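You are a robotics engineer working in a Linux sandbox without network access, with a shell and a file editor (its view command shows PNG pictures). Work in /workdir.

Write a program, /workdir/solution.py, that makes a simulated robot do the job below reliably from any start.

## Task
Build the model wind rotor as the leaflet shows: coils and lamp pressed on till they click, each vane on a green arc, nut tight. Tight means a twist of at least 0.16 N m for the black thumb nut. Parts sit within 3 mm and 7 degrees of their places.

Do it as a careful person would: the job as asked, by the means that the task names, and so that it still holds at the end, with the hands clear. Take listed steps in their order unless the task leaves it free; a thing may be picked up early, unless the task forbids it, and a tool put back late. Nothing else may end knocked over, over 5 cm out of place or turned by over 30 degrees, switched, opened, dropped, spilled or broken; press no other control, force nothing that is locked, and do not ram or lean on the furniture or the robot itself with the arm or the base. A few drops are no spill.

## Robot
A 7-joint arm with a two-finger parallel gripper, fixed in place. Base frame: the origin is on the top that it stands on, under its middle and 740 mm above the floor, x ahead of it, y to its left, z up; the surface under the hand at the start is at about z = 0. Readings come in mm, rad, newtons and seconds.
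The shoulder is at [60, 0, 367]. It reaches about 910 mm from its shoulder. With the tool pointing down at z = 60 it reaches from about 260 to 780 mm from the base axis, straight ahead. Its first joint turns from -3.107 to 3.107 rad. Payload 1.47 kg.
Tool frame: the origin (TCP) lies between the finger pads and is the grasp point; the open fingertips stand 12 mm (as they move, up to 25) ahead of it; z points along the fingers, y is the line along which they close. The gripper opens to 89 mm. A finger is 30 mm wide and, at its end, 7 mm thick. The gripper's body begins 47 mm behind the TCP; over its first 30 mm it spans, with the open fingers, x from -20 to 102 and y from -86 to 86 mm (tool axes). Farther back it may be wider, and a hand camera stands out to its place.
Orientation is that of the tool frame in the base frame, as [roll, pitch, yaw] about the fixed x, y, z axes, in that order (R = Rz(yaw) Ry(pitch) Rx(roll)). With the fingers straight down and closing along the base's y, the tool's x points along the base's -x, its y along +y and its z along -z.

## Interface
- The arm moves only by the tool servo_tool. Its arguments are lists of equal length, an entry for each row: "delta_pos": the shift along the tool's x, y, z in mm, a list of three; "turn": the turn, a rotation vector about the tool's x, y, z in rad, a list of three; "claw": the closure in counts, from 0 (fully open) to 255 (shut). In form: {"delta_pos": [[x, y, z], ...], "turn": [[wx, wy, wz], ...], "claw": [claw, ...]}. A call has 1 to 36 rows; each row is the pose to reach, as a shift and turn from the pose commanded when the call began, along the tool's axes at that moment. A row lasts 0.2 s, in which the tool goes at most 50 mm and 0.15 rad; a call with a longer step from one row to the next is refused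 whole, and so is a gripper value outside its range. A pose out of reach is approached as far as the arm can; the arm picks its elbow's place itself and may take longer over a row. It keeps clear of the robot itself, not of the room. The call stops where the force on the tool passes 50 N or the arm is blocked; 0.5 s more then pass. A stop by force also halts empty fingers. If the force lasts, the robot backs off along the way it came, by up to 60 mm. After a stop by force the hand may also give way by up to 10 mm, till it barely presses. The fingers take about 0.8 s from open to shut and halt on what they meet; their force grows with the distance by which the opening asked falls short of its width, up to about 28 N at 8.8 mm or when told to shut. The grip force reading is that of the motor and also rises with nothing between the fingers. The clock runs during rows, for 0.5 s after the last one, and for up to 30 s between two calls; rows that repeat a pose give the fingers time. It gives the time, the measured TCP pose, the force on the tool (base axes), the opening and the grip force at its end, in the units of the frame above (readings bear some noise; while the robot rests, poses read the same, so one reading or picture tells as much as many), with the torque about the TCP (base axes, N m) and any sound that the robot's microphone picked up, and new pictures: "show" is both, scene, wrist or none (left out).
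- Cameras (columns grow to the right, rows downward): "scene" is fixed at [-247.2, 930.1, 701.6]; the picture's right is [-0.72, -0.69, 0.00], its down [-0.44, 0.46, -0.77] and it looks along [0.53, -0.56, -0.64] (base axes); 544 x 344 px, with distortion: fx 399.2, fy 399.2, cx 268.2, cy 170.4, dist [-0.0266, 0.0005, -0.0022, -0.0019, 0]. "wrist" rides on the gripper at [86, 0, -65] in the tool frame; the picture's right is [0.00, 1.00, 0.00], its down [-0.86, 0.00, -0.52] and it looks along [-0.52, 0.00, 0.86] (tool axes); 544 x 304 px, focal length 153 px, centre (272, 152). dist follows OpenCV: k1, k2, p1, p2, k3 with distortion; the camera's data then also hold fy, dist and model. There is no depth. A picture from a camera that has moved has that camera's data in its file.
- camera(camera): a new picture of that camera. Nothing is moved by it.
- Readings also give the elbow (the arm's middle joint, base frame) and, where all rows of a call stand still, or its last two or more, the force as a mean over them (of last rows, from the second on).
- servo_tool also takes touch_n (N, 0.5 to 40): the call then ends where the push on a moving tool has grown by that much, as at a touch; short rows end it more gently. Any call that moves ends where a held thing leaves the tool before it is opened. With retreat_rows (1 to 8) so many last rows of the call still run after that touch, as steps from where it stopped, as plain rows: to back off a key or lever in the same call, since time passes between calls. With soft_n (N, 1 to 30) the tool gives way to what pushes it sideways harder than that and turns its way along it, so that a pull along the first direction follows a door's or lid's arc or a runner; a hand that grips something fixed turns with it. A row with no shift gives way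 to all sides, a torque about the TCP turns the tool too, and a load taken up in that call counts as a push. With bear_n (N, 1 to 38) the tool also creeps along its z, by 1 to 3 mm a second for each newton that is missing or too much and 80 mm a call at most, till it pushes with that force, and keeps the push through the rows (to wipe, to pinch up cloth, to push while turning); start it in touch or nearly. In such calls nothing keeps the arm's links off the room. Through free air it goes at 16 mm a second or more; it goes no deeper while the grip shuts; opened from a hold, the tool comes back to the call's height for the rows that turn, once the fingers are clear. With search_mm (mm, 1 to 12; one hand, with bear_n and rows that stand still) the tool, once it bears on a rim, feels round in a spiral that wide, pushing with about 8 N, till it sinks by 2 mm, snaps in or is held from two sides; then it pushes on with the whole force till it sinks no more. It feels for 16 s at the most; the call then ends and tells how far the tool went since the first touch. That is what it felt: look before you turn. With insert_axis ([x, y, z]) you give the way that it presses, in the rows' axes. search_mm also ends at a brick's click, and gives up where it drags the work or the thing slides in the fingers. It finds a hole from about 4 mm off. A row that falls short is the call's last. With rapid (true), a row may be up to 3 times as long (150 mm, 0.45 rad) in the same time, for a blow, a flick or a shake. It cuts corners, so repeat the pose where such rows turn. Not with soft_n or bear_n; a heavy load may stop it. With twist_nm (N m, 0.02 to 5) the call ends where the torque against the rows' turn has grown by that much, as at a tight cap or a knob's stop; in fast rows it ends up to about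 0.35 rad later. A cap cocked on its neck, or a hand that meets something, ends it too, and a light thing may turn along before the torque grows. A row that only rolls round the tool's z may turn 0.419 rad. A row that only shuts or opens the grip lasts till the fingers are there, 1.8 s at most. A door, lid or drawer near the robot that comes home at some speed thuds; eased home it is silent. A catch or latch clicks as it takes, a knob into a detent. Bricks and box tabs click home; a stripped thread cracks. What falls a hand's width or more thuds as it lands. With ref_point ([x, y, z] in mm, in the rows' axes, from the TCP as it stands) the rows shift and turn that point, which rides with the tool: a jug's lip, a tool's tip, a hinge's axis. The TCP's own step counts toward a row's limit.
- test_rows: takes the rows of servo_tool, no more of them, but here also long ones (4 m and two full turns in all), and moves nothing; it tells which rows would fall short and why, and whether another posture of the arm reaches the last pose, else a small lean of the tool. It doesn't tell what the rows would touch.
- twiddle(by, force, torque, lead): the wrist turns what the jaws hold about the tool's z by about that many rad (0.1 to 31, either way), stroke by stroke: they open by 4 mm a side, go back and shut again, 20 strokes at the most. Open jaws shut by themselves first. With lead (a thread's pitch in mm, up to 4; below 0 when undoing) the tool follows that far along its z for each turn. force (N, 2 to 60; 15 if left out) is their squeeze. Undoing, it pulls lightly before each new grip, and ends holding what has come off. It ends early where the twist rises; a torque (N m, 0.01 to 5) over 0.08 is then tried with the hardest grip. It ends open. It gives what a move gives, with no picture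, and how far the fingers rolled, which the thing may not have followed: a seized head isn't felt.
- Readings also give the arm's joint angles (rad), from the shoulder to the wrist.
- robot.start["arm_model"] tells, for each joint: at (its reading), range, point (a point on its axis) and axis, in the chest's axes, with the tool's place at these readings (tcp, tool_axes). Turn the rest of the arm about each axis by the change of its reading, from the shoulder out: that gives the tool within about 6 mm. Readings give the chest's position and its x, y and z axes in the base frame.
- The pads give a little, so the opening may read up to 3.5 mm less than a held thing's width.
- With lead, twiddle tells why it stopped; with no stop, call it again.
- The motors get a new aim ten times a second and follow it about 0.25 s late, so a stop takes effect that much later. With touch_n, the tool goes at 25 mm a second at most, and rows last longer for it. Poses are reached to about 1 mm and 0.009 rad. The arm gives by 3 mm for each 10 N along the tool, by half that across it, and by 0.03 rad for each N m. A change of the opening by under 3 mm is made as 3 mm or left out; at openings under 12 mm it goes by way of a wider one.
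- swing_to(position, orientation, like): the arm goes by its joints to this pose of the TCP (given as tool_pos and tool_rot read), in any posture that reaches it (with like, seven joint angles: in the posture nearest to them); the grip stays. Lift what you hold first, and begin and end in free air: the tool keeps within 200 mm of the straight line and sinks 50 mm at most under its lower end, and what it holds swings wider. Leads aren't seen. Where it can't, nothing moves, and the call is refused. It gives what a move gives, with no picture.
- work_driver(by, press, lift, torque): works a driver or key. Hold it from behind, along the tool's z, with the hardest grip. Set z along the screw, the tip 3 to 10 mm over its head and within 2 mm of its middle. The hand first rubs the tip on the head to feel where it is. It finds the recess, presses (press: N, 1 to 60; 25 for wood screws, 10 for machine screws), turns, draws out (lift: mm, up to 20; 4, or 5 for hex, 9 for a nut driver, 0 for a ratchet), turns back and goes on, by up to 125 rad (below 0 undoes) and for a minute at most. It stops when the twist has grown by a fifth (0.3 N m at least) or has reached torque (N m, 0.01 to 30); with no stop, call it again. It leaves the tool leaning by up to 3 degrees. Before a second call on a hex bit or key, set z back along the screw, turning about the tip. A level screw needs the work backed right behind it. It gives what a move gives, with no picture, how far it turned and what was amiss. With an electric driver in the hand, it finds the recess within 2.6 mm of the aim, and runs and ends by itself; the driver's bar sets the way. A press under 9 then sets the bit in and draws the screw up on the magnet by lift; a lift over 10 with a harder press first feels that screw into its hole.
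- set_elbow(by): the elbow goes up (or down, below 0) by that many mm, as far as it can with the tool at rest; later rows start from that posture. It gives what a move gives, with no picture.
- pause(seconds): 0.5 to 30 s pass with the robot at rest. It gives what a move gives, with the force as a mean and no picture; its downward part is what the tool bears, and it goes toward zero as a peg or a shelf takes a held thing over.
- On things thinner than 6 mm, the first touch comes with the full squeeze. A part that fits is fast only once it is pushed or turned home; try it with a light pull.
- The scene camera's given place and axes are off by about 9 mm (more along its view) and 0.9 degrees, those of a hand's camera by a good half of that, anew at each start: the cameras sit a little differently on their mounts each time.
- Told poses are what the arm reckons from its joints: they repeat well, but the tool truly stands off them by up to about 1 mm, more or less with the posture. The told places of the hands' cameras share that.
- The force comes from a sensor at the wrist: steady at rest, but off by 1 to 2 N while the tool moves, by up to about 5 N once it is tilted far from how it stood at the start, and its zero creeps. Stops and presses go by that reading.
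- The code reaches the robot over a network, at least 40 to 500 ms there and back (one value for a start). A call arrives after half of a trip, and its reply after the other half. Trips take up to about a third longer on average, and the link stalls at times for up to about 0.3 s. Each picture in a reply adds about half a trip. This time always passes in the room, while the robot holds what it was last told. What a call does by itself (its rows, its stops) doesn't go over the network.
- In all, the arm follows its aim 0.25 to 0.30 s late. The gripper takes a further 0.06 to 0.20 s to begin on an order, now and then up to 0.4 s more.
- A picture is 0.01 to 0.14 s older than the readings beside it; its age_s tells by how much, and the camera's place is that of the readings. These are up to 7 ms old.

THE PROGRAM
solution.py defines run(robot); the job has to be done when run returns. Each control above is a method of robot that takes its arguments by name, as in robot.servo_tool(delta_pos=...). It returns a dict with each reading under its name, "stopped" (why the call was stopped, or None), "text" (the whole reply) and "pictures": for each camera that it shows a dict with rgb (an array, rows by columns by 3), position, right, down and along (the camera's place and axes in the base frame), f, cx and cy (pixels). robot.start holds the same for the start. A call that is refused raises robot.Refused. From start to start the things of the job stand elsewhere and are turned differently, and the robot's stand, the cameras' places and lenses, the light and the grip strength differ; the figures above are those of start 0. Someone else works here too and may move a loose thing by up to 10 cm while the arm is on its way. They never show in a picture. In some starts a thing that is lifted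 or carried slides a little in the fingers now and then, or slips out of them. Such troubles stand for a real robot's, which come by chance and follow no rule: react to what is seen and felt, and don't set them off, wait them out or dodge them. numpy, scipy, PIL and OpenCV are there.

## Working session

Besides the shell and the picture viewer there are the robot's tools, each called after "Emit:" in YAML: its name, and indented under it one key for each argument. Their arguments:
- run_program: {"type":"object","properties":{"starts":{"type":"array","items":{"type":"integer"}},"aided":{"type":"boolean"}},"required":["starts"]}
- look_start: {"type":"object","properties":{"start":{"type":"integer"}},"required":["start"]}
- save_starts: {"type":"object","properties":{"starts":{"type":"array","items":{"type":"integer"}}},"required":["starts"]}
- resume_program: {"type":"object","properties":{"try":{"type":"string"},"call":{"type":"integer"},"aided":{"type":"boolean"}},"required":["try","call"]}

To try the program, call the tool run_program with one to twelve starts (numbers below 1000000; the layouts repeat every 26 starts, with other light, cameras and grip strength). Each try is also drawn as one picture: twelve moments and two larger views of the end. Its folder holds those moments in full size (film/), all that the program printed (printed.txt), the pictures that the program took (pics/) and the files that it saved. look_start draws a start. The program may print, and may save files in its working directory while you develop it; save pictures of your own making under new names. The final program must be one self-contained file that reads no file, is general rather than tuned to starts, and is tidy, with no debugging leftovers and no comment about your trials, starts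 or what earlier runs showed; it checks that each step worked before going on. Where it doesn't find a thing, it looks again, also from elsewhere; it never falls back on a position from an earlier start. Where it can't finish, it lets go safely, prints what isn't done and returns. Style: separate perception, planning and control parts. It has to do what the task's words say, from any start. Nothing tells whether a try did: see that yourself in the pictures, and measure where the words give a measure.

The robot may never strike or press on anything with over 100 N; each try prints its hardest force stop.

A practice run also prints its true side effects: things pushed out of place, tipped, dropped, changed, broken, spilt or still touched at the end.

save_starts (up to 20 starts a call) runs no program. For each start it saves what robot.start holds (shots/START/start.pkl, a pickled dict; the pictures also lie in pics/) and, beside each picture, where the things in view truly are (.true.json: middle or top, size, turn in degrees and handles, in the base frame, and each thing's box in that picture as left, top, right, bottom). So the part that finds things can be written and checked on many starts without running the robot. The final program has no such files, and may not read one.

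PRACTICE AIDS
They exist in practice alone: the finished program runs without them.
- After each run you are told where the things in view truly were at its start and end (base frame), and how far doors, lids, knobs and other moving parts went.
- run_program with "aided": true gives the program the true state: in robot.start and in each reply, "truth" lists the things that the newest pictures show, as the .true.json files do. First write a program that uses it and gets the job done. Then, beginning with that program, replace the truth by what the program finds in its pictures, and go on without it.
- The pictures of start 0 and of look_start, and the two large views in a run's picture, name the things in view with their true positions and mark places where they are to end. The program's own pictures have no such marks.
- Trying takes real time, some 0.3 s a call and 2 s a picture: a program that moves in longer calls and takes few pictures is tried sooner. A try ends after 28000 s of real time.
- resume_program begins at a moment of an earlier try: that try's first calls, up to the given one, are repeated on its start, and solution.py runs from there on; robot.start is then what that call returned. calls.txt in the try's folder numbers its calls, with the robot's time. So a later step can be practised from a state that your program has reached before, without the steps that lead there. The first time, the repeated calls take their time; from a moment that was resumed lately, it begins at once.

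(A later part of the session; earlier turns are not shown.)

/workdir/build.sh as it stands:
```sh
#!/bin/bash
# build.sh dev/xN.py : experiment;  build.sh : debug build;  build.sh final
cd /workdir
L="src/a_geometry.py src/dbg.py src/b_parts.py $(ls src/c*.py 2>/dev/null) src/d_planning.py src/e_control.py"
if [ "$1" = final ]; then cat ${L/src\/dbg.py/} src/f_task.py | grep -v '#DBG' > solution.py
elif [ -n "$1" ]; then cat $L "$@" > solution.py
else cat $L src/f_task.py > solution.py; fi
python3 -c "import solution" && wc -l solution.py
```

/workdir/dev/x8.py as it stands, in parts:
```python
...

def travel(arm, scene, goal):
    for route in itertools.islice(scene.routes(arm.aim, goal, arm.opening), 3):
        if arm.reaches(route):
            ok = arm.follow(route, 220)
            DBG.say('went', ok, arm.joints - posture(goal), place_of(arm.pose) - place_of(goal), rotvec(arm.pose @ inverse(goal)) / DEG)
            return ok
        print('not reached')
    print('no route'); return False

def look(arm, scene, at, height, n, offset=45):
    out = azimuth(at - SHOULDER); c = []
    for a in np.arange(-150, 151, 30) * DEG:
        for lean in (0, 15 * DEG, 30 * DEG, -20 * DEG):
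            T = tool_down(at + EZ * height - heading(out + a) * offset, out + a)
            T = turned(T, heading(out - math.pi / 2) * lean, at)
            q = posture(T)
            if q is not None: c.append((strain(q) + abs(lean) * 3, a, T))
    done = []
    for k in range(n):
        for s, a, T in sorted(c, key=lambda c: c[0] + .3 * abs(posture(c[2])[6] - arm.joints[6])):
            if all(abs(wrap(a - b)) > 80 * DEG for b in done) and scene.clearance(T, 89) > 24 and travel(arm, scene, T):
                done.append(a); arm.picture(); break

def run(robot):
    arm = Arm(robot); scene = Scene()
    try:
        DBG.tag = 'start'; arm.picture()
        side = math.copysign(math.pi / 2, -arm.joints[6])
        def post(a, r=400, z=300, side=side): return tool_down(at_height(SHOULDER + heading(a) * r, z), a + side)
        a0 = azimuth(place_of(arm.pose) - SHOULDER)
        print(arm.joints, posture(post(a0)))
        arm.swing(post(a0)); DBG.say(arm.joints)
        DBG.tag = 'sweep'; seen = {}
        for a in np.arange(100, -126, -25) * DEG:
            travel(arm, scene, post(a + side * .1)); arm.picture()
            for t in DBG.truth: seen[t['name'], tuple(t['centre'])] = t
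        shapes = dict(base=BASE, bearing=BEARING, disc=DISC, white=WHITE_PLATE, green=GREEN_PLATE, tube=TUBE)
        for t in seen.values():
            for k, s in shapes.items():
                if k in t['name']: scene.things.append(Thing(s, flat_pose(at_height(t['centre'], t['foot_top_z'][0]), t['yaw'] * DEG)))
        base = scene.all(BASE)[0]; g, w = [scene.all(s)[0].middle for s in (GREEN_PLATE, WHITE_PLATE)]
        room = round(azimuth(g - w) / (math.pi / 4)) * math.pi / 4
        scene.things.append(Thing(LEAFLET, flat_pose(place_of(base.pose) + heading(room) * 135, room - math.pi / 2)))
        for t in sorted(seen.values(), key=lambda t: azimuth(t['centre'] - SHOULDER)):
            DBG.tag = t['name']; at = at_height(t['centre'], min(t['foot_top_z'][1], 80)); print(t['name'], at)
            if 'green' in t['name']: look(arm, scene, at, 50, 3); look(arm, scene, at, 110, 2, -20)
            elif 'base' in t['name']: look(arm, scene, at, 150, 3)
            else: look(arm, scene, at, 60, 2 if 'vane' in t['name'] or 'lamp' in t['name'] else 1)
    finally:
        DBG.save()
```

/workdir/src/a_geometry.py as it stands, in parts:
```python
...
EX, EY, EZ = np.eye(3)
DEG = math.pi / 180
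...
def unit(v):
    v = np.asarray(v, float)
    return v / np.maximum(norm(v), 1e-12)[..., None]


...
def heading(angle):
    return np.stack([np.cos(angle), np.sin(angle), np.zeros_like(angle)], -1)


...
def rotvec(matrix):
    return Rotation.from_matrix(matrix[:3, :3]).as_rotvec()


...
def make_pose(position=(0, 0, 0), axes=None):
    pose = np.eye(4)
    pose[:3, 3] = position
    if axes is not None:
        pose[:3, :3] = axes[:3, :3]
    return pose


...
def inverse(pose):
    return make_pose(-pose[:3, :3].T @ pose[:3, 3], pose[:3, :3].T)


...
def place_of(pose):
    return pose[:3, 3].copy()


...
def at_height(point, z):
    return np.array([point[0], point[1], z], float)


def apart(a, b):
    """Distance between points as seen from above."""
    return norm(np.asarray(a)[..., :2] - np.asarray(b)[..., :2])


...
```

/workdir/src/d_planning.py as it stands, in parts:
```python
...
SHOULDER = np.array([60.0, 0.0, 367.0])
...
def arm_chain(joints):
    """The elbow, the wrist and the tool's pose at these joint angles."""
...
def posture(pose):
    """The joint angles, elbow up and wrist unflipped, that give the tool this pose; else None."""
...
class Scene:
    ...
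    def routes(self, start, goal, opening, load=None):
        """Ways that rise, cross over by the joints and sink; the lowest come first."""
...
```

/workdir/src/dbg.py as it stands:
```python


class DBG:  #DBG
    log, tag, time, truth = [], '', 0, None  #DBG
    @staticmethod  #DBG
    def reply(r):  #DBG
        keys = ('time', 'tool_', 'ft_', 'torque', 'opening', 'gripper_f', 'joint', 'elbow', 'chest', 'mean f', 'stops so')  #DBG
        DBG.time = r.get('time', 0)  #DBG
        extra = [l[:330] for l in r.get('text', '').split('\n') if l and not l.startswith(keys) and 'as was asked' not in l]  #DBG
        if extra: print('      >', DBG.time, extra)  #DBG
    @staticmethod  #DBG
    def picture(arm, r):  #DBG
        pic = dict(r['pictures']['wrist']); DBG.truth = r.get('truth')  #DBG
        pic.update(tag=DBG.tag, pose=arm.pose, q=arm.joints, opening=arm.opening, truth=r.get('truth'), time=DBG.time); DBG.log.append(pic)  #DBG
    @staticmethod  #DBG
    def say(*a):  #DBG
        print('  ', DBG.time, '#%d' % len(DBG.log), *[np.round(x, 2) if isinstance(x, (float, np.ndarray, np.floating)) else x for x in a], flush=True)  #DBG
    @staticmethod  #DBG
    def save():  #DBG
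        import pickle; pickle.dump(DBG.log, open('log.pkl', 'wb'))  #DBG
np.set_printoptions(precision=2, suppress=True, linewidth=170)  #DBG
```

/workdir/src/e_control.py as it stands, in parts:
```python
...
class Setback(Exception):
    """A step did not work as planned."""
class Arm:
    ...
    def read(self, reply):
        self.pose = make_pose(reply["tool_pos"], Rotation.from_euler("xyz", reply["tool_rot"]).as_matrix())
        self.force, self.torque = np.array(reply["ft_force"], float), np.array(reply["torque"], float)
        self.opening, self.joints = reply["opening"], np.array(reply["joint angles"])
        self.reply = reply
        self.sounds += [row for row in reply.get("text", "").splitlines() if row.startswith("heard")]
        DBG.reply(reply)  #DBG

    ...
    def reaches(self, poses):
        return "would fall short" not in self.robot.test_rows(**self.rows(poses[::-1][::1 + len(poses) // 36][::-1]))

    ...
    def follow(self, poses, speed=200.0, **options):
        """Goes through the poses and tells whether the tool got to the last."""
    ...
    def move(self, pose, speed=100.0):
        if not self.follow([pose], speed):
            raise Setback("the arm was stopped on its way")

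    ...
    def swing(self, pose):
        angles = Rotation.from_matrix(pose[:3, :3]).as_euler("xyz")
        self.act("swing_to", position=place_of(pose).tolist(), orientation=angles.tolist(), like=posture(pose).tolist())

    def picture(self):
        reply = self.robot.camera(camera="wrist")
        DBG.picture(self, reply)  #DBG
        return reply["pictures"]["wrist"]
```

Emit:
run_program:
  starts: [2,6,16,25]
  aided: true

```text
start 2: the program ran to its end; ended at 150 s after 111 calls; force stops 0; side effects: none; picture: runs/011_start2/film.png
truly, at the start (base frame, mm): rotor base middle [358.0, 15.0, 92.0], turned -92.0 degrees; brass bearing middle [265.0, 385.0, 17.0], turned -90.0 degrees; black magnet disc middle [279.0, -339.0, 20.0], turned -102.0 degrees; white rotor plate middle [230.0, -204.0, 15.0], turned -102.0 degrees; green rotor plate middle [379.0, -234.0, 15.0], turned -102.0 degrees; spacer tube middle [397.0, -385.0, 41.0], turned 75.0 degrees; red collar middle [269.0, 332.0, 11.0], turned -96.0 degrees; rotor vane middle [517.0, 339.0, 11.0], turned -64.0 degrees; rotor vane middle [389.0, 156.0, 20.0], turned -137.0 degrees; rotor vane middle [426.0, 423.0, 20.0], turned 49.0 degrees; rotor vane middle [270.0, 290.0, 16.0], turned 55.0 degrees; copper coil middle [180.0, 407.0, 15.0], turned -77.0 degrees; copper coil middle [103.0, 352.0, 9.0], turned -44.0 degrees; copper coil middle [179.0, 207.0, 15.0], turned 95.0 degrees; copper coil middle [79.0, 292.0, 9.0], turned -56.0 degrees; yellow signal lamp middle [405.0, 294.0, 16.0], turned 66.0 degrees
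truly, at the end (base frame, mm): rotor base middle [358.0, 15.0, 92.0], turned -92.0 degrees; brass bearing middle [265.0, 385.0, 17.0], turned -90.0 degrees; black magnet disc middle [279.0, -339.0, 20.0], turned -102.0 degrees; white rotor plate middle [230.0, -204.0, 15.0], turned -102.0 degrees; green rotor plate middle [379.0, -234.0, 15.0], turned -102.0 degrees; spacer tube middle [397.0, -385.0, 41.0], turned 75.0 degrees; red collar middle [269.0, 332.0, 11.0], turned -96.0 degrees; rotor vane middle [517.0, 339.0, 11.0], turned -64.0 degrees; rotor vane middle [389.0, 156.0, 20.0], turned -137.0 degrees; rotor vane middle [426.0, 423.0, 20.0], turned 49.0 degrees; rotor vane middle [270.0, 290.0, 16.0], turned 55.0 degrees; copper coil middle [180.0, 407.0, 15.0], turned -77.0 degrees; copper coil middle [103.0, 352.0, 9.0], turned -44.0 degrees; copper coil middle [179.0, 207.0, 15.0], turned 95.0 degrees; copper coil middle [79.0, 292.0, 9.0], turned -56.0 degrees; yellow signal lamp middle [405.0, 294.0, 16.0], turned 66.0 degrees
.52 -0.12  0.2 ] [-0.02 -0.2  -0.34]
   67.9 #18 went True [ 0.65  0.05 -0.62 -0.01  0.27  0.02 -0.2 ] [-0.08 -0.02 -0.5 ] [-0.08  0.12  0.07]
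rotor base [358.  15.  80.]
   72.7 #19 went True [ 0.34 -0.03 -0.37 -0.01 -0.28  0.03  0.22] [-0.21 -0.27  0.3 ] [0.08 0.26 0.01]
   78.9 #20 went True [-0.06  0.    0.07 -0.    0.04  0.   -0.03] [0.33 0.11 0.  ] [-0.11  0.17  0.05]
   84.8 #21 went True [-0.34 -0.01  0.34 -0.    0.14  0.01 -0.11] [0.11 0.07 0.1 ] [-0.05  0.24  0.1 ]
rotor vane [389. 156.  32.]
   88.8 #22 went True [-0.49  0.04  0.44 -0.01 -0.36  0.02  0.26] [ 0.57  0.55 -0.7 ] [ 0.01  0.09 -0.08]
   94.5 #23 went True [-0.91  0.07  0.79 -0.02 -0.51  0.03  0.37] [-0.35 -0.23  0.  ] [ 0.2  -0.13 -0.18]
rotor vane [517. 339.  31.]
   98.8 #24 went True [-0.52  0.1   0.55 -0.03 -0.57  0.09  0.38] [-0.01  0.41  0.2 ] [ 0.04 -0.14  0.17]
   105.7 #25 went True [-0.79  0.28  0.89 -0.06 -0.93  0.26  0.58] [ 0.35 -0.3   0.4 ] [ 0.02 -0.2  -0.25]
yellow signal lamp [405. 294.  31.]
   109.1 #26 went True [-1.01  0.25  0.93 -0.06 -0.91  0.21  0.65] [-0.43 -0.6  -0.1 ] [-0.11 -0.3  -0.02]
   114.9 #27 went True [-0.71  0.11  0.65 -0.03 -0.61  0.09  0.44] [0.3  0.13 0.3 ] [0.06 0.28 0.08]
rotor vane [426. 423.  30.]
   118.3 #28 went True [-0.5   0.1   0.55 -0.03 -0.57  0.1   0.36] [-0.07  0.26  0.1 ] [-0.23  0.05  0.3 ]
   124.0 #29 went True [-0.8   0.23  0.83 -0.05 -0.86  0.21  0.57] [ 0.44 -0.57  0.1 ] [ 0.28 -0.12 -0.03]
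rotor vane [270. 290.  26.]
   127.9 #30 went True [-1.11  0.15  0.94 -0.05 -0.79  0.11  0.57] [-0.62  0.07  0.4 ] [ 0.18 -0.17  0.09]
   133.7 #31 went True [-0.66  0.07  0.58 -0.03 -0.52  0.06  0.38] [-0.13  0.22 -0.2 ] [-0.15  0.34  0.02]
red collar [269. 332.  15.]
   135.8 #32 went True [-0.6   0.08  0.52 -0.03 -0.59  0.07  0.43] [-0.11  0.6  -0.5 ] [-0.02  0.03 -0.2 ]
copper coil [179. 207.  24.]
   138.7 #33 went True [-0.63  0.06  0.57 -0.01 -0.36  0.03  0.27] [ 0.03 -0.35  0.25] [-0.07 -0.13  0.08]
brass bearing [265. 385.  27.]
   142.4 #34 went True [-0.62  0.1   0.58 -0.03 -0.58  0.09  0.41] [0.32 0.52 0.5 ] [-0.24 -0.04  0.11]
copper coil [180. 407.  24.]
   144.7 #35 went True [-0.69  0.11  0.64 -0.03 -0.66  0.1   0.47] [ 0.32 -0.4  -0.5 ] [ 0.15  0.01 -0.1 ]
copper coil [103. 352.  18.]
   147.4 #36 went True [-0.79  0.11  0.68 -0.04 -0.72  0.1   0.52] [0.36 0.14 0.2 ] [ 0.07 -0.05 -0.05]
copper coil [ 79. 292.  18.]
   149.8 #37 went True [-0.91  0.1   0.74 -0.05 -0.75  0.08  0.55] [-0.27 -0.58 -0.2 ] [ 0.08 -0.05 -0.2 ]

start 6: the program ran to its end; ended at 162 s after 111 calls; force stops 0; side effects: none; picture: runs/011_start6/film.png
truly, at the start (base frame, mm): rotor base middle [401.0, -28.0, 92.0], turned -18.0 degrees; brass bearing middle [672.0, 297.0, 17.0], turned -135.0 degrees; black magnet disc middle [152.0, -285.0, 20.0], turned -129.0 degrees; white rotor plate middle [172.0, -142.0, 15.0], turned -129.0 degrees; green rotor plate middle [289.0, -239.0, 15.0], turned -129.0 degrees; red collar middle [629.0, 254.0, 11.0], turned -135.0 degrees; rotor vane middle [717.0, 55.0, 13.0], turned -33.0 degrees; rotor vane middle [571.0, 214.0, 16.0], turned -17.0 degrees; rotor vane middle [835.0, 187.0, 19.0], turned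 -114.0 degrees; rotor vane middle [663.0, 168.0, 16.0], turned -131.0 degrees; copper coil middle [480.0, 402.0, 9.0], turned 33.0 degrees; copper coil middle [517.0, 348.0, 9.0], turned 147.0 degrees; copper coil middle [477.0, 302.0, 9.0], turned 6.0 degrees; copper coil middle [494.0, 235.0, 15.0], turned 147.0 degrees; yellow signal lamp middle [598.0, 164.0, 17.0], turned -85.0 degrees; black thumb nut middle [563.0, 61.0, 8.0], turned 119.0 degrees
truly, at the end (base frame, mm): rotor base middle [401.0, -28.0, 92.0], turned -18.0 degrees; brass bearing middle [672.0, 297.0, 17.0], turned -135.0 degrees; black magnet disc middle [152.0, -285.0, 20.0], turned -129.0 degrees; white rotor plate middle [172.0, -142.0, 15.0], turned -129.0 degrees; green rotor plate middle [289.0, -239.0, 15.0], turned -129.0 degrees; spacer tube middle [226.0, -368.0, 41.0], turned -129.0 degrees; red collar middle [629.0, 254.0, 11.0], turned -135.0 degrees; rotor vane middle [717.0, 55.0, 13.0], turned -33.0 degrees; rotor vane middle [585.0, 290.0, 16.0], turned -17.0 degrees; rotor vane middle [835.0, 187.0, 19.0], turned -114.0 degrees; rotor vane middle [663.0, 168.0, 16.0], turned -131.0 degrees; copper coil middle [480.0, 402.0, 9.0], turned 33.0 degrees; copper coil middle [517.0, 348.0, 9.0], turned 147.0 degrees; copper coil middle [477.0, 302.0, 9.0], turned 6.0 degrees; copper coil middle [494.0, 235.0, 15.0], turned 147.0 degrees; yellow signal lamp middle [594.0, 164.0, 16.0], turned -163.0 degrees
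  0.02]
   72.8 #18 went True [ 1.41 -0.01 -1.41  0.   -0.02 -0.01  0.02] [ 0.18 -0.16  0.1 ] [-0.19 -0.1   0.15]
rotor base [401. -28.  80.]
   77.1 #19 went True [ 0.8  -0.15 -0.81 -0.02 -0.48  0.08  0.38] [0.01 0.2  0.1 ] [-0.21 -0.1  -0.02]
   83.6 #20 went True [ 0.37 -0.03 -0.38 -0.   -0.23  0.02  0.18] [ 0.1  -0.21 -0.1 ] [-0.14 -0.04 -0.14]
   89.8 #21 went True [ 0.13 -0.   -0.13 -0.   -0.03  0.    0.02] [0.19 0.2  0.6 ] [0.15 0.01 0.02]
rotor vane [717.  55.  26.]
   96.4 #22 went True [ 0.04  0.   -0.06 -0.    0.06  0.   -0.03] [-0.17  0.19 -0.6 ] [-0.17  0.04  0.11]
black thumb nut [563.  61.  15.]
   100.8 #23 went True [ 0.07 -0.   -0.07  0.01  0.08 -0.   -0.05] [-0.94  0.2   0.1 ] [-0.08 -0.19  0.1 ]
rotor vane [835. 187.  39.]
   108.6 #24 went True [-0.14  0.02  0.22 -0.01 -0.29  0.03  0.14] [-0.63 -0.   -0.37] [0.05 0.29 0.11]
   114.8 #25 went True [-0.23  0.06  0.47 -0.02 -0.59  0.06  0.23] [ 0.48  0.12 -0.33] [ 0.08 -0.18  0.05]
rotor vane [663. 168.  26.]
   118.7 #26 went True [-0.44  0.09  0.54 -0.02 -0.57  0.09  0.35] [-0.48 -0.32  0.1 ] [ 0.09 -0.12 -0.28]
   125.0 #27 went True [-0.23  0.02  0.26 -0.01 -0.28  0.02  0.18] [0.08 0.28 0.5 ] [-0.09  0.02 -0.06]
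yellow signal lamp [598. 164.  30.]
   127.9 #28 went True [-0.27  0.02  0.27 -0.   -0.28  0.02  0.2 ] [-0.06  0.04  0.1 ] [-0.02 -0.23 -0.25]
   134.0 #29 went True [ 0.03  0.   -0.04 -0.    0.04  0.   -0.03] [ 0.34 -0.34 -0.2 ] [ 0.13  0.06 -0.03]
rotor vane [571. 214.  26.]
   136.5 #30 went True [ 0.01  0.   -0.01 -0.    0.02  0.01 -0.02] [0.   0.06 0.2 ] [0.14 0.19 0.28]
   142.7 #31 went True [-0.3   0.03  0.3  -0.01 -0.32  0.02  0.22] [-0.76  0.6   0.  ] [-0.12 -0.22 -0.  ]
red collar [629. 254.  15.]
   145.8 #32 went True [-0.25  0.03  0.28 -0.01 -0.32  0.03  0.2 ] [-0.44  0.04 -0.1 ] [-0.09  0.01  0.16]
brass bearing [672. 297.  27.]
   148.7 #33 went True [-0.21  0.03  0.29 -0.01 -0.31  0.03  0.17] [-0.12  0.17  0.4 ] [-0.09  0.01 -0.07]
copper coil [494. 235.  24.]
   153.1 #34 went True [-0.38  0.03  0.35 -0.01 -0.35  0.03  0.26] [-0.12 -0.63  0.  ] [-0.03  0.12 -0.15]
copper coil [477. 302.  18.]
   155.8 #35 went True [-0.39  0.04  0.36 -0.01 -0.39  0.04  0.29] [-0.64  0.14  0.  ] [ 0.02  0.12 -0.13]
copper coil [517. 348.  18.]
   159.1 #36 went True [-0.25  0.02  0.26 -0.   -0.27  0.02  0.18] [-0.39 -0.07 -0.2 ] [0.15 0.12 0.02]
copper coil [480. 402.  18.]
   161.6 #37 went True [-0.28  0.03  0.3  -0.   -0.33  0.02  0.22] [-0.4  0.4  0.4] [ 0.24 -0.31  0.04]

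start 16: the program ran to its end; ended at 189 s after 131 calls; force stops 0; side effects: none; picture: runs/011_start16/film.png
truly, at the start (base frame, mm): rotor base middle [257.0, 56.0, 92.0], turned 157.0 degrees; brass bearing middle [215.0, 435.0, 17.0], turned -90.0 degrees; white rotor plate middle [147.0, -217.0, 15.0], turned -87.0 degrees; green rotor plate middle [299.0, -208.0, 15.0], turned -87.0 degrees; spacer tube middle [395.0, -319.0, 35.0], turned -35.0 degrees; red collar middle [215.0, 375.0, 11.0], turned -90.0 degrees; rotor vane middle [357.0, 470.0, 18.0], turned 107.0 degrees; rotor vane middle [250.0, 210.0, 13.0], turned -87.0 degrees; rotor vane middle [413.0, 329.0, 20.0], turned -152.0 degrees; rotor vane middle [335.0, 360.0, 20.0], turned 124.0 degrees; copper coil middle [20.0, 367.0, 9.0], turned 77.0 degrees; copper coil middle [129.0, 449.0, 15.0], turned -20.0 degrees; copper coil middle [155.0, 253.0, 15.0], turned 152.0 degrees; copper coil middle [24.0, 255.0, 9.0], turned -15.0 degrees; yellow signal lamp middle [215.0, 255.0, 23.0], turned 90.0 degrees; black thumb nut middle [199.0, 325.0, 14.0], turned 59.0 degrees
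truly, at the end (base frame, mm): rotor base middle [257.0, 56.0, 92.0], turned 157.0 degrees; brass bearing middle [215.0, 435.0, 17.0], turned -90.0 degrees; white rotor plate middle [147.0, -217.0, 15.0], turned -87.0 degrees; green rotor plate middle [299.0, -208.0, 15.0], turned -87.0 degrees; red collar middle [215.0, 375.0, 11.0], turned -90.0 degrees; rotor vane middle [357.0, 470.0, 18.0], turned 107.0 degrees; rotor vane middle [250.0, 210.0, 13.0], turned -87.0 degrees; rotor vane middle [413.0, 329.0, 20.0], turned -152.0 degrees; rotor vane middle [335.0, 360.0, 20.0], turned 124.0 degrees; copper coil middle [20.0, 367.0, 9.0], turned 77.0 degrees; copper coil middle [129.0, 449.0, 15.0], turned -20.0 degrees; copper coil middle [155.0, 253.0, 15.0], turned 152.0 degrees; copper coil middle [24.0, 255.0, 9.0], turned -15.0 degrees; yellow signal lamp middle [215.0, 255.0, 23.0], turned 90.0 degrees; black thumb nut middle [199.0, 325.0, 14.0], turned 59.0 degrees; vane board middle [265.0, 345.0, 7.0], turned -90.0 degrees
hed
not reached
not reached
no route
not reached
not reached
not reached
no route
   91.7 #20 went True [ 1.68  1.97 -1.96 -0.12  0.9   0.72 -1.02] [-0.17 -0.06  0.12] [ 0.12 -0.07  0.13]
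   100.2 #21 went True [ 2.01  2.56 -2.13 -0.11  1.04  0.74 -0.93] [0.2  0.09 0.3 ] [ 0.08 -0.07 -0.1 ]
rotor vane [413. 329.  34.]
not reached
not reached
not reached
no route
   109.4 #22 went True [ 1.27  1.64 -1.72 -0.11  1.91  1.5  -0.79] [-0.27  0.13 -0.1 ] [-0.29 -0.03 -0.  ]
   115.9 #23 went True [ 1.13  1.13 -1.57 -0.11  1.68  1.05 -0.79] [-0.27  0.07 -0.7 ] [ 0.06  0.2  -0.01]
rotor vane [250. 210.  26.]
   121.2 #24 went True [ 1.36  0.29 -1.14 -0.08  1.04  0.22 -0.75] [ 0.1  -0.73 -0.3 ] [ 0.25 -0.02  0.06]
   127.3 #25 went True [ 1.81  0.11 -1.65 -0.02  0.55  0.03 -0.37] [-0.47 -0.7  -0.6 ] [ 0.03  0.19 -0.04]
rotor vane [335. 360.  34.]
   131.0 #26 went True [ 0.75  0.1  -0.67 -0.03  0.57  0.08 -0.42] [-0.38  0.36 -0.1 ] [-0.35  0.01  0.09]
   137.2 #27 went True [ 0.38  0.03 -0.35 -0.01  0.31  0.02 -0.23] [ 0.34  0.12 -0.1 ] [-0.15 -0.25  0.21]
rotor vane [357. 470.  30.]
   140.5 #28 went True [ 0.28  0.03 -0.3  -0.01  0.3   0.02 -0.19] [-0.14  0.34 -0.1 ] [-0.08 -0.29 -0.23]
   146.6 #29 went True [ 0.59  0.11 -0.59 -0.03  0.6   0.1  -0.42] [0.44 0.04 0.3 ] [-0.05  0.14 -0.01]
yellow signal lamp [215. 255.  39.]
   151.2 #30 went True [ 0.68 -0.01 -0.7   0.   -0.05 -0.    0.03] [ 0.09 -0.53 -0.2 ] [0.26 0.12 0.01]
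   158.5 #31 went True [ 0.26  0.   -0.29 -0.   -0.1   0.    0.06] [ 0.07 -0.49 -0.4 ] [-0.18 -0.1   0.17]
black thumb nut [199. 325.  21.]
   161.5 #32 went True [ 0.18  0.   -0.15 -0.    0.14  0.   -0.11] [-0.59 -0.22  0.5 ] [0.06 0.26 0.05]
red collar [215. 375.  15.]
   164.3 #33 went True [ 0.23  0.01 -0.19 -0.01  0.2   0.01 -0.14] [ 0.28  0.22 -0.2 ] [-0.23 -0.03 -0.24]
copper coil [155. 253.  24.]
   174.3 #34 went True [-0.1   0.    0.09  0.   -0.04 -0.    0.03] [ 0.01  0.24 -0.1 ] [ 0.09  0.01 -0.05]
brass bearing [215. 435.  27.]
   178.3 #35 went True [-0.02 -0.    0.02 -0.   -0.02  0.    0.01] [ 0.04 -0.01  0.5 ] [-0.04  0.11 -0.1 ]
copper coil [129. 449.  24.]
   181.1 #36 went True [-0.1  -0.    0.09  0.   -0.09 -0.    0.07] [-0.64 -0.32  0.6 ] [0.09 0.03 0.03]
copper coil [ 20. 367.  18.]
   184.4 #37 went True [-0.18  0.    0.16  0.   -0.17 -0.    0.12] [ 0.1  -0.79  0.5 ] [ 0.3  -0.06  0.2 ]
copper coil [ 24. 255.  18.]
   187.8 #38 went True [-0.38  0.01  0.31 -0.01 -0.27  0.02  0.19] [-0.13  0.17  0.2 ] [-0.18 -0.15  0.07]

start 25: the program ran to its end; ended at 139 s after 112 calls; force stops 0; side effects: none; picture: runs/011_start25/film.png
truly, at the start (base frame, mm): rotor base middle [266.0, -157.0, 92.0], turned -93.0 degrees; brass bearing middle [264.0, 314.0, 17.0], turned -21.0 degrees; black magnet disc middle [282.0, -505.0, 20.0], turned -89.0 degrees; white rotor plate middle [204.0, -383.0, 15.0], turned -89.0 degrees; green rotor plate middle [356.0, -381.0, 15.0], turned -89.0 degrees; spacer tube middle [371.0, -538.0, 41.0], turned 27.0 degrees; red collar middle [265.0, 225.0, 11.0], turned -90.0 degrees; rotor vane middle [426.0, 224.0, 29.0], turned 90.0 degrees; rotor vane middle [275.0, 98.0, 16.0], turned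 -72.0 degrees; rotor vane middle [387.0, 311.0, 19.0], turned -41.0 degrees; rotor vane middle [478.0, 192.0, 15.0], turned 157.0 degrees; copper coil middle [218.0, 306.0, 15.0], turned -46.0 degrees; copper coil middle [140.0, 279.0, 9.0], turned 167.0 degrees; copper coil middle [187.0, 166.0, 15.0], turned -51.0 degrees; copper coil middle [199.0, 40.0, 9.0], turned 3.0 degrees; yellow signal lamp middle [433.0, 196.0, 16.0], turned 30.0 degrees
truly, at the end (base frame, mm): rotor base middle [266.0, -157.0, 92.0], turned -93.0 degrees; brass bearing middle [264.0, 314.0, 17.0], turned -21.0 degrees; white rotor plate middle [204.0, -383.0, 15.0], turned -89.0 degrees; green rotor plate middle [356.0, -381.0, 15.0], turned -89.0 degrees; red collar middle [265.0, 225.0, 11.0], turned -90.0 degrees; rotor vane middle [426.0, 224.0, 29.0], turned 90.0 degrees; rotor vane middle [275.0, 98.0, 16.0], turned -72.0 degrees; rotor vane middle [387.0, 311.0, 19.0], turned -41.0 degrees; rotor vane middle [478.0, 192.0, 15.0], turned 157.0 degrees; copper coil middle [218.0, 306.0, 15.0], turned -46.0 degrees; copper coil middle [140.0, 279.0, 9.0], turned 167.0 degrees; copper coil middle [187.0, 166.0, 15.0], turned -51.0 degrees; copper coil middle [199.0, 40.0, 9.0], turned 3.0 degrees; yellow signal lamp middle [433.0, 196.0, 16.0], turned 30.0 degrees; black thumb nut middle [380.0, 84.0, 14.0], turned 170.0 degrees; vane board middle [315.0, 195.0, 7.0], turned -90.0 degrees
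 2.36  1.46 -2.33 -0.04  0.67  0.19 -0.54] [-0.48  0.41  0.1 ] [ 0.07 -0.01  0.12]
not reached
no route
   61.6 #19 went True [ 2.54  0.59 -2.56 -0.    0.16  0.01 -0.15] [ 0.13  0.37 -0.54] [-0.09  0.21 -0.03]
   68.5 #20 went True [ 2.71  1.08 -2.68 -0.    0.31  0.03 -0.24] [-0.37  0.23 -0.4 ] [-0.12 -0.02 -0.01]
black thumb nut [380.  84.  21.]
   74.3 #21 went True [ 1.7   1.03 -1.38 -0.14  1.55  0.93 -0.98] [-0.52  0.56 -0.6 ] [-0.14  0.19  0.1 ]
copper coil [199.  40.  18.]
   78.5 #22 went True [ 1.85  1.04 -1.36 -0.11  1.43  0.67 -0.98] [-0.07  0.27  0.12] [ 0.31 -0.24  0.17]
rotor vane [275.  98.  26.]
   82.3 #23 went True [ 1.65  0.39 -1.35 -0.1   1.17  0.27 -0.81] [-0.74  0.03 -0.2 ] [-0.03  0.02 -0.06]
   88.1 #24 went True [ 1.65  0.79 -1.42 -0.08  1.04  0.4  -0.78] [ 0.32 -0.15 -0.11] [0.08 0.05 0.11]
rotor vane [478. 192.  31.]
   90.6 #25 went True [ 1.24  0.57 -1.19 -0.11  1.22  0.5  -0.82] [ 0.62 -0.69 -0.3 ] [ 0.02  0.03 -0.18]
no route
no route
no route
   99.0 #26 went True [ 1.49  0.76 -1.27 -0.12  2.28  0.88 -1.51] [ 0.39 -0.21 -0.16] [-0.27 -0.11 -0.1 ]
yellow signal lamp [433. 196.  34.]
   102.5 #27 went True [ 1.43  0.82 -1.34 -0.12  1.39  0.71 -0.9 ] [-0.14 -0.39 -0.4 ] [-0.03 -0.11 -0.13]
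   107.9 #28 went True [ 1.34  0.68 -1.28 -0.12  1.29  0.59 -0.86] [-0.31  0.36  0.  ] [-0.28  0.16  0.23]
rotor vane [426. 224.  45.]
   110.8 #29 went True [ 1.24  0.59 -1.24 -0.1   1.19  0.49 -0.8 ] [ 0.31  0.18 -0.3 ] [ 0.01 -0.02 -0.06]
   116.2 #30 went True [ 1.44  0.82 -1.37 -0.11  1.34  0.66 -0.89] [-0.12 -0.41  0.4 ] [ 0.15 -0.18 -0.07]
rotor vane [387. 311.  32.]
   120.4 #31 went True [ 1.24  0.61 -1.22 -0.11  1.26  0.55 -0.83] [ 0.05  0.24 -0.3 ] [-0.02  0.09  0.03]
   125.3 #32 went True [ 0.59  0.09 -0.57 -0.03  0.56  0.08 -0.39] [-0.24  0.25  0.3 ] [-0.08 -0.08 -0.18]
red collar [265. 225.  15.]
   128.3 #33 went True [ 0.65  0.05 -0.53 -0.03  0.57  0.04 -0.42] [-0.56 -0.39  0.2 ] [ 0.06 -0.13  0.16]
copper coil [187. 166.  24.]
   130.8 #34 went True [ 0.74 -0.01 -0.84 -0.01 -0.29  0.    0.19] [0.58 0.21 0.  ] [-0.04 -0.11  0.11]
brass bearing [264. 314.  27.]
   133.7 #35 went True [ 0.79  0.1  -0.69 -0.03  0.63  0.07 -0.46] [0.06 0.42 0.  ] [ 0.11 -0.21  0.09]
copper coil [218. 306.  24.]
   136.7 #36 went True [ 0.65  0.06 -0.56 -0.02  0.51  0.05 -0.37] [-0.15 -0.51  0.5 ] [-0.1   0.11  0.21]
copper coil [140. 279.  18.]
   138.9 #37 went True [ 0.58  0.03 -0.47 -0.02  0.44  0.02 -0.31] [-0.06 -0.39  0.2 ] [0.03 0.01 0.01]
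```

```bash
cd /workdir; ls -lad --time-style=full-iso runs/01*/log.pkl
```

```text
-rw-r--r-- 1 agent agent   997821 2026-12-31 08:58:27.742203645 +0000 runs/010_start10/log.pkl
-rw-r--r-- 1 agent agent 19464540 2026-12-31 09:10:01.714729479 +0000 runs/011_start16/log.pkl
-rw-r--r-- 1 agent agent 18965471 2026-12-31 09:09:35.214728510 +0000 runs/011_start2/log.pkl
-rw-r--r-- 1 agent agent 18965420 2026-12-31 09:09:32.678728418 +0000 runs/011_start25/log.pkl
-rw-r--r-- 1 agent agent 18965571 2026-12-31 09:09:42.850728789 +0000 runs/011_start6/log.pkl
```

```bash
cd /workdir
cat > dev/lib.py <<'E'
import pickle,sys,glob,time
sys.path.insert(0,'/workdir/dev')
_f=['a_geometry','dbg','b_parts']+sorted(g[13:-3] for g in glob.glob('/workdir/src/c*.py'))+['d_planning','e_control']+[g[13:-3] for g in glob.glob('/workdir/src/f*.py')]
for _n in _f: exec(compile(open(f'/workdir/src/{_n}.py').read(),f'/workdir/src/{_n}.py','exec'))
def load(run,s): return pickle.load(open(f'/workdir/runs/{run:03d}_start{s}/log.pkl','rb'))
def sheet(ims,n,name='a'):
    ims=list(ims)
    while len(ims)%n: ims.append(ims[0]*0)
    cv2.imwrite(f'/workdir/v/{name}.png',np.vstack([np.hstack(ims[i:i+n]) for i in range(0,len(ims),n)])[...,::-1])
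def swivel(q):
    e,w,T=arm_chain(q); a=unit(w-SHOULDER); up=unit(EZ-a*a[2]); e=e-SHOULDER
    return math.atan2(e@np.cross(a,up),e@up)
E
python3 - <<'E'
exec(open('/workdir/dev/lib.py').read())
for s in (16,6):
  print(open(f'/workdir/runs/011_start{s}/printed.txt').read()[:230])
  for i,l in enumerate(load(11,s)[:26]):
    e,w,T=arm_chain(l['q']); q=posture(l['pose'])
    print(i,l['tag'][:10],l['q'],'sw %d'%(swivel(l['q'])/DEG),'elb',e.round(),'wr r %d z %d'%(apart(w,SHOULDER),w[2]))
E
```

```text
[ 0.87 -0.09  0.11  2.39  0.01  0.85 -2.18] [ 0.98 -0.2   0.    2.34 -0.    1.01 -1.57]
   2.2 #1 [ 0.98 -0.2   0.    2.34 -0.    1.   -1.56]
no route
   5.9 #2 went True [-0.26 -0.01  0.25  0.01  0.06 -0.   -0.06] [-0.31 -1.61 -0
0 start [ 0.87 -0.09  0.11  2.39  0.01  0.85 -2.18] sw 0 elb [ 72.  22. 664.] wr r 333 z 495
1 sweep [ 0.98 -0.2   0.    2.34 -0.    1.   -1.56] sw 0 elb [ 56.  -6. 665.] wr r 323 z 546
2 sweep [ 1.21 -0.21  0.25  2.34  0.07  1.   -1.63] sw -3 elb [ 44.  -7. 664.] wr r 321 z 545
3 sweep [ 0.97 -0.2   0.05  2.33  0.02  1.01 -1.59] sw 0 elb [ 54.  -4. 665.] wr r 324 z 546
4 sweep [ 0.74 -0.2  -0.14  2.33 -0.04  1.01 -1.54] sw 1 elb [ 59. -11. 664.] wr r 324 z 546
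5 sweep [ 0.57 -0.21 -0.39  2.33 -0.09  1.01 -1.5 ] sw 5 elb [ 59. -25. 664.] wr r 325 z 547
6 sweep [ 0.33 -0.24 -0.58  2.33 -0.15  1.02 -1.45] sw 8 elb [ 44. -36. 662.] wr r 325 z 546
7 sweep [ 0.12 -0.29 -0.79  2.33 -0.24  1.03 -1.38] sw 13 elb [ 16. -43. 658.] wr r 325 z 547
8 sweep [-0.14 -0.35 -0.94  2.33 -0.33  1.05 -1.31] sw 18 elb [-18. -32. 653.] wr r 326 z 547
9 sweep [-0.44 -0.44 -1.05  2.32 -0.43  1.09 -1.22] sw 24 elb [-51.   2. 643.] wr r 328 z 547
10 sweep [-0.75 -0.54 -1.14  2.31 -0.54  1.14 -1.13] sw 32 elb [-69.  55. 629.] wr r 332 z 546
11 white roto [ 0.23 -0.28 -1.85  2.9  -1.03  0.31 -1.53] sw 15 elb [-21. -71. 645.] wr r 208 z 331
12 black magn [ 0.79 -0.5  -2.13  2.51 -0.92  0.53 -1.02] sw 23 elb [ -24. -148.  611.] wr r 321 z 341
13 spacer tub [ 1.22 -0.56 -2.09  2.3  -0.78  0.71 -0.58] sw 27 elb [  42. -181.  602.] wr r 380 z 378
14 green roto [ 1.21 -0.25 -2.24  2.84 -0.94  0.24  0.07] sw 11 elb [  62. -111.  643.] wr r 223 z 321
15 green roto [ 1.75 -0.22 -2.51  2.81 -0.68  0.2   1.67] sw 7 elb [110. -97. 644.] wr r 233 z 320
16 green roto [ 2.09 -0.28 -2.81  2.63 -0.37  0.25  2.95] sw 5 elb [ 139. -105.  634.] wr r 284 z 320
17 green roto [ 1.81  0.12 -2.55  2.83  0.16  0.42  1.93] sw -3 elb [ 91.  -2. 663.] wr r 232 z 380
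18 green roto [ 1.75  0.03 -2.49  2.74  0.04  0.43  0.47] sw 0 elb [ 97. -28. 661.] wr r 258 z 380
19 rotor base [ 2.13  2.05 -2.1   2.82  1.22  2.18  1.15] sw -120 elb [-46. 255. 257.] wr r 208 z 475
20 rotor base [ 2.03  1.52 -1.96  2.6   0.92  1.94 -0.43] sw -90 elb [-27. 283. 401.] wr r 275 z 481
21 rotor base [ 2.07  1.65 -2.13  2.92  1.04  1.77 -2.72] sw -91 elb [-42. 280. 372.] wr r 174 z 476
22 rotor vane [ 2.11  2.05 -1.72  2.17  1.91  1.95  0.34] sw -118 elb [-30. 253. 238.] wr r 413 z 341
23 rotor vane [ 1.92  1.68 -1.57  1.92  1.68  1.62  1.88] sw -95 elb [  9. 291. 334.] wr r 471 z 340
24 rotor vane [ 2.32  0.4  -1.14  2.74  1.04  0.43  1.47] sw -20 elb [  3. 131. 628.] wr r 256 z 332
25 rotor vane [ 2.74  0.08 -1.65  3.    0.55  0.17  0.25] sw -4 elb [ 61.  56. 659.] wr r 176 z 332
[ 1.28 -0.48 -0.79  2.46 -0.39  1.07 -2.4 ] [ 0.42 -0.2   0.    2.34 -0.    1.01 -1.57]
   2.5 #1 [ 0.41 -0.2   0.    2.33  0.    1.01 -1.57]
no route
   7.7 #2 went True [-0.53 -0.03  0.51  0.    0.13  0.01 -0.1 ] [-2.01 -1.01 -0
0 start [ 1.28 -0.48 -0.79  2.46 -0.39  1.07 -2.4 ] sw 22 elb [  66. -110.  643.] wr r 288 z 543
1 sweep [ 0.41 -0.2   0.01  2.33  0.    1.01 -1.57] sw 0 elb [ 55.  -2. 665.] wr r 324 z 546
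2 sweep [ 0.94 -0.23  0.51  2.34  0.13  1.01 -1.67] sw -7 elb [ 26.  -3. 663.] wr r 323 z 546
3 sweep [ 0.72 -0.21  0.3   2.34  0.08  1.01 -1.63] sw -4 elb [ 40.   3. 664.] wr r 323 z 546
4 sweep [ 0.5  -0.2   0.09  2.34  0.02  1.   -1.59] sw -1 elb [ 50.   0. 665.] wr r 323 z 546
5 sweep [ 0.28 -0.2  -0.12  2.33 -0.02  1.01 -1.56] sw 1 elb [ 55.  -8. 665.] wr r 324 z 547
6 sweep [ 0.05 -0.21 -0.32  2.33 -0.07  1.01 -1.51] sw 4 elb [ 47. -17. 664.] wr r 323 z 547
7 sweep [-0.17 -0.24 -0.52  2.34 -0.13  1.01 -1.46] sw 7 elb [ 31. -22. 663.] wr r 323 z 547
8 sweep [-0.4  -0.27 -0.72  2.33 -0.2   1.03 -1.41] sw 11 elb [ 11. -17. 660.] wr r 325 z 547
9 sweep [-0.64 -0.33 -0.89  2.33 -0.29  1.04 -1.33] sw 16 elb [-16.   6. 655.] wr r 325 z 546
10 sweep [-0.91 -0.41 -1.03  2.33 -0.4   1.07 -1.25] sw 23 elb [-32.  46. 646.] wr r 327 z 546
11 black magn [-0.44  0.02 -0.94  2.92  0.09  0.21 -1.24] sw -1 elb [ 77. -54. 659.] wr r 204 z 340
12 spacer tub [-0.41  0.15 -0.81  2.56  0.23  0.49 -1.31] sw -6 elb [117. -66. 652.] wr r 308 z 384
13 white roto [-0.34  0.18 -0.65  2.8   0.14  0.56 -2.33] sw -6 elb [137. -61. 648.] wr r 238 z 330
14 green roto [-0.39  0.29 -0.43  2.63  0.47  0.27 -2.55] sw -6 elb [173. -70. 633.] wr r 285 z 321
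15 green roto [ 0.03  0.23 -0.72  2.81  0.77  0.21 -1.16] sw -8 elb [165. -31. 644.] wr r 231 z 320
16 green roto [ 0.51  0.4  -0.97  2.71  1.04  0.38  0.42] sw -18 elb [204.  31. 626.] wr r 261 z 321
17 green roto [ 0.66  0.24 -1.42  2.66  0.52  0.5   0.11] sw -13 elb [153.   7. 650.] wr r 279 z 380
18 green roto [ 0.65 -0.01 -1.41  2.72 -0.02  0.42 -0.98] sw 0 elb [ 96. -38. 660.] wr r 264 z 380
19 rotor base [ 0.6  -0.51 -0.81  2.68 -0.48  0.88 -0.79] sw 22 elb [-10. -94. 641.] wr r 252 z 476
20 rotor base [ 0.36 -0.46 -0.38  2.75 -0.23  0.83  0.78] sw 10 elb [-14. -49. 651.] wr r 229 z 476
21 rotor base [ 0.15 -0.2  -0.13  2.55 -0.03  0.79  2.23] sw 1 elb [ 54.  -8. 665.] wr r 291 z 477
22 rotor vane [ 0.18  1.06 -0.06  1.11  0.06  0.97  2.12] sw -3 elb [338.  47. 463.] wr r 607 z 331
23 black thum [ 0.27  0.61 -0.07  1.99  0.07  0.54  2.12] sw -2 elb [265.  52. 576.] wr r 453 z 322
24 rotor vane [ 0.13  1.13  0.23  1.08 -0.3   0.69  0.7 ] sw 11 elb [343.  50. 445.] wr r 608 z 305
25 rotor vane [-0.05  1.25  0.47  0.91 -0.56  0.81 -0.88] sw 25 elb [354.  10. 414.] wr r 625 z 309
```

```bash
cd /workdir
python3 - <<'E'
exec(open('/workdir/dev/lib.py').read())
ims=[]
for s,ii in ((2,(3,5,7)),(6,(4,6,8)),(16,(2,4,7)),(25,(4,6,8))):
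    L=load(11,s); ims+=[L[i]['rgb'] for i in ii]; print({k:v for k,v in L[0].items() if k in('f','cx','cy','dist','fy')},inverse(L[0]['pose'])[:3]@make_pose(L[0]['position'],np.column_stack([L[0][k] for k in('right','down','along')]))[:,2:])
sheet(ims,3)
E
```

```text
{'f': 153.4, 'cx': 272.0, 'cy': 152.0} [[ -0.52  86.43]
 [ -0.    -0.19]
 [  0.86 -64.83]]
{'f': 153.4, 'cx': 272.0, 'cy': 152.0} [[ -0.52  86.2 ]
 [ -0.     0.07]
 [  0.86 -65.3 ]]
{'f': 153.4, 'cx': 272.0, 'cy': 152.0} [[ -0.52  86.  ]
 [ -0.    -0.2 ]
 [  0.86 -65.  ]]
{'f': 153.4, 'cx': 272.0, 'cy': 152.0} [[ -0.52  85.9 ]
 [ -0.    -0.09]
 [  0.86 -65.3 ]]
```

View /workdir/v/a.png

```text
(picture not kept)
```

```bash
cd /workdir && python3 - <<'E'
s=open('src/e_control.py').read()
s=s.replace('''like=posture(pose).tolist())
''','''like=posture(pose).tolist())
        if self.reply["stopped"]:
            raise Setback("the arm was stopped on its way")
        self.aim = pose

    def cross(self, poses):
        """Goes along the poses by the joints, which also brings the elbow back up."""
        for piece in np.array_split(poses, 1 + len(poses) // 14):
            try:
                self.swing(piece[-1])
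            except self.robot.Refused:
                DBG.say('swing refused', self.joints, posture(piece[-1]))  #DBG
                if not self.follow(list(piece)):
                    raise Setback("the arm was stopped on its way")
''')
open('src/e_control.py','w').write(s)
s=open('dev/x8.py').read()
i=s.index('def travel'); j=s.index('def look')
s=s[:i]+'''ERR = []
def travel(arm, scene, goal):
    for route in itertools.islice(scene.routes(arm.aim, goal, arm.opening), 1):
        try:
            if route[0] is not arm.aim: arm.move(route[0], 200)
            arm.cross(route[1:-1])
            if route[-2] is not goal:
                if not arm.reaches([goal]): print('not reached', posture(goal)); return False
                arm.move(goal, 150)
        except Setback as e: print(e); return False
        ERR.append(np.r_[arm.joints - posture(goal), place_of(arm.pose) - place_of(goal), rotvec(arm.pose @ inverse(goal)) / DEG])
        return True
    print('no route', goal[:3, 3]); return False

'''+s[j:]
s=s.replace("        print(arm.joints, posture(post(a0)))\n","").replace("; DBG.say(arm.joints)","").replace("; print(t['name'], at)","")
s=s.replace("        DBG.save()","        DBG.save(); print(np.abs(ERR).max(0))")
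s=s.replace("np.arange(100, -126, -25) * DEG:\n            travel(arm, scene, post(a + side * .1))","np.arange(100, -126, -25) * DEG:\n            travel(arm, scene, post(a, 420 if a > 1.4 else 380, 290))")
s=s.replace("        for t in sorted(seen","""        DBG.tag = 'low'; c = np.mean([t['centre'] for t in seen.values() if 'vane' in t['name'] or 'coil' in t['name']], 0)
        for dx, dy in ((-100, -90), (-100, 90), (80, 90), (80, -90)):
            look(arm, scene, at_height(c + heading(room) * dx + heading(room + math.pi / 2) * dy, 10), 130, 1, 30)
            for t in DBG.truth: seen[t['name'], tuple(t['centre'])] = t
        for t in sorted(seen""")
open('dev/x8.py','w').write(s)
E
./build.sh dev/x8.py
```

```text
647 solution.py
```

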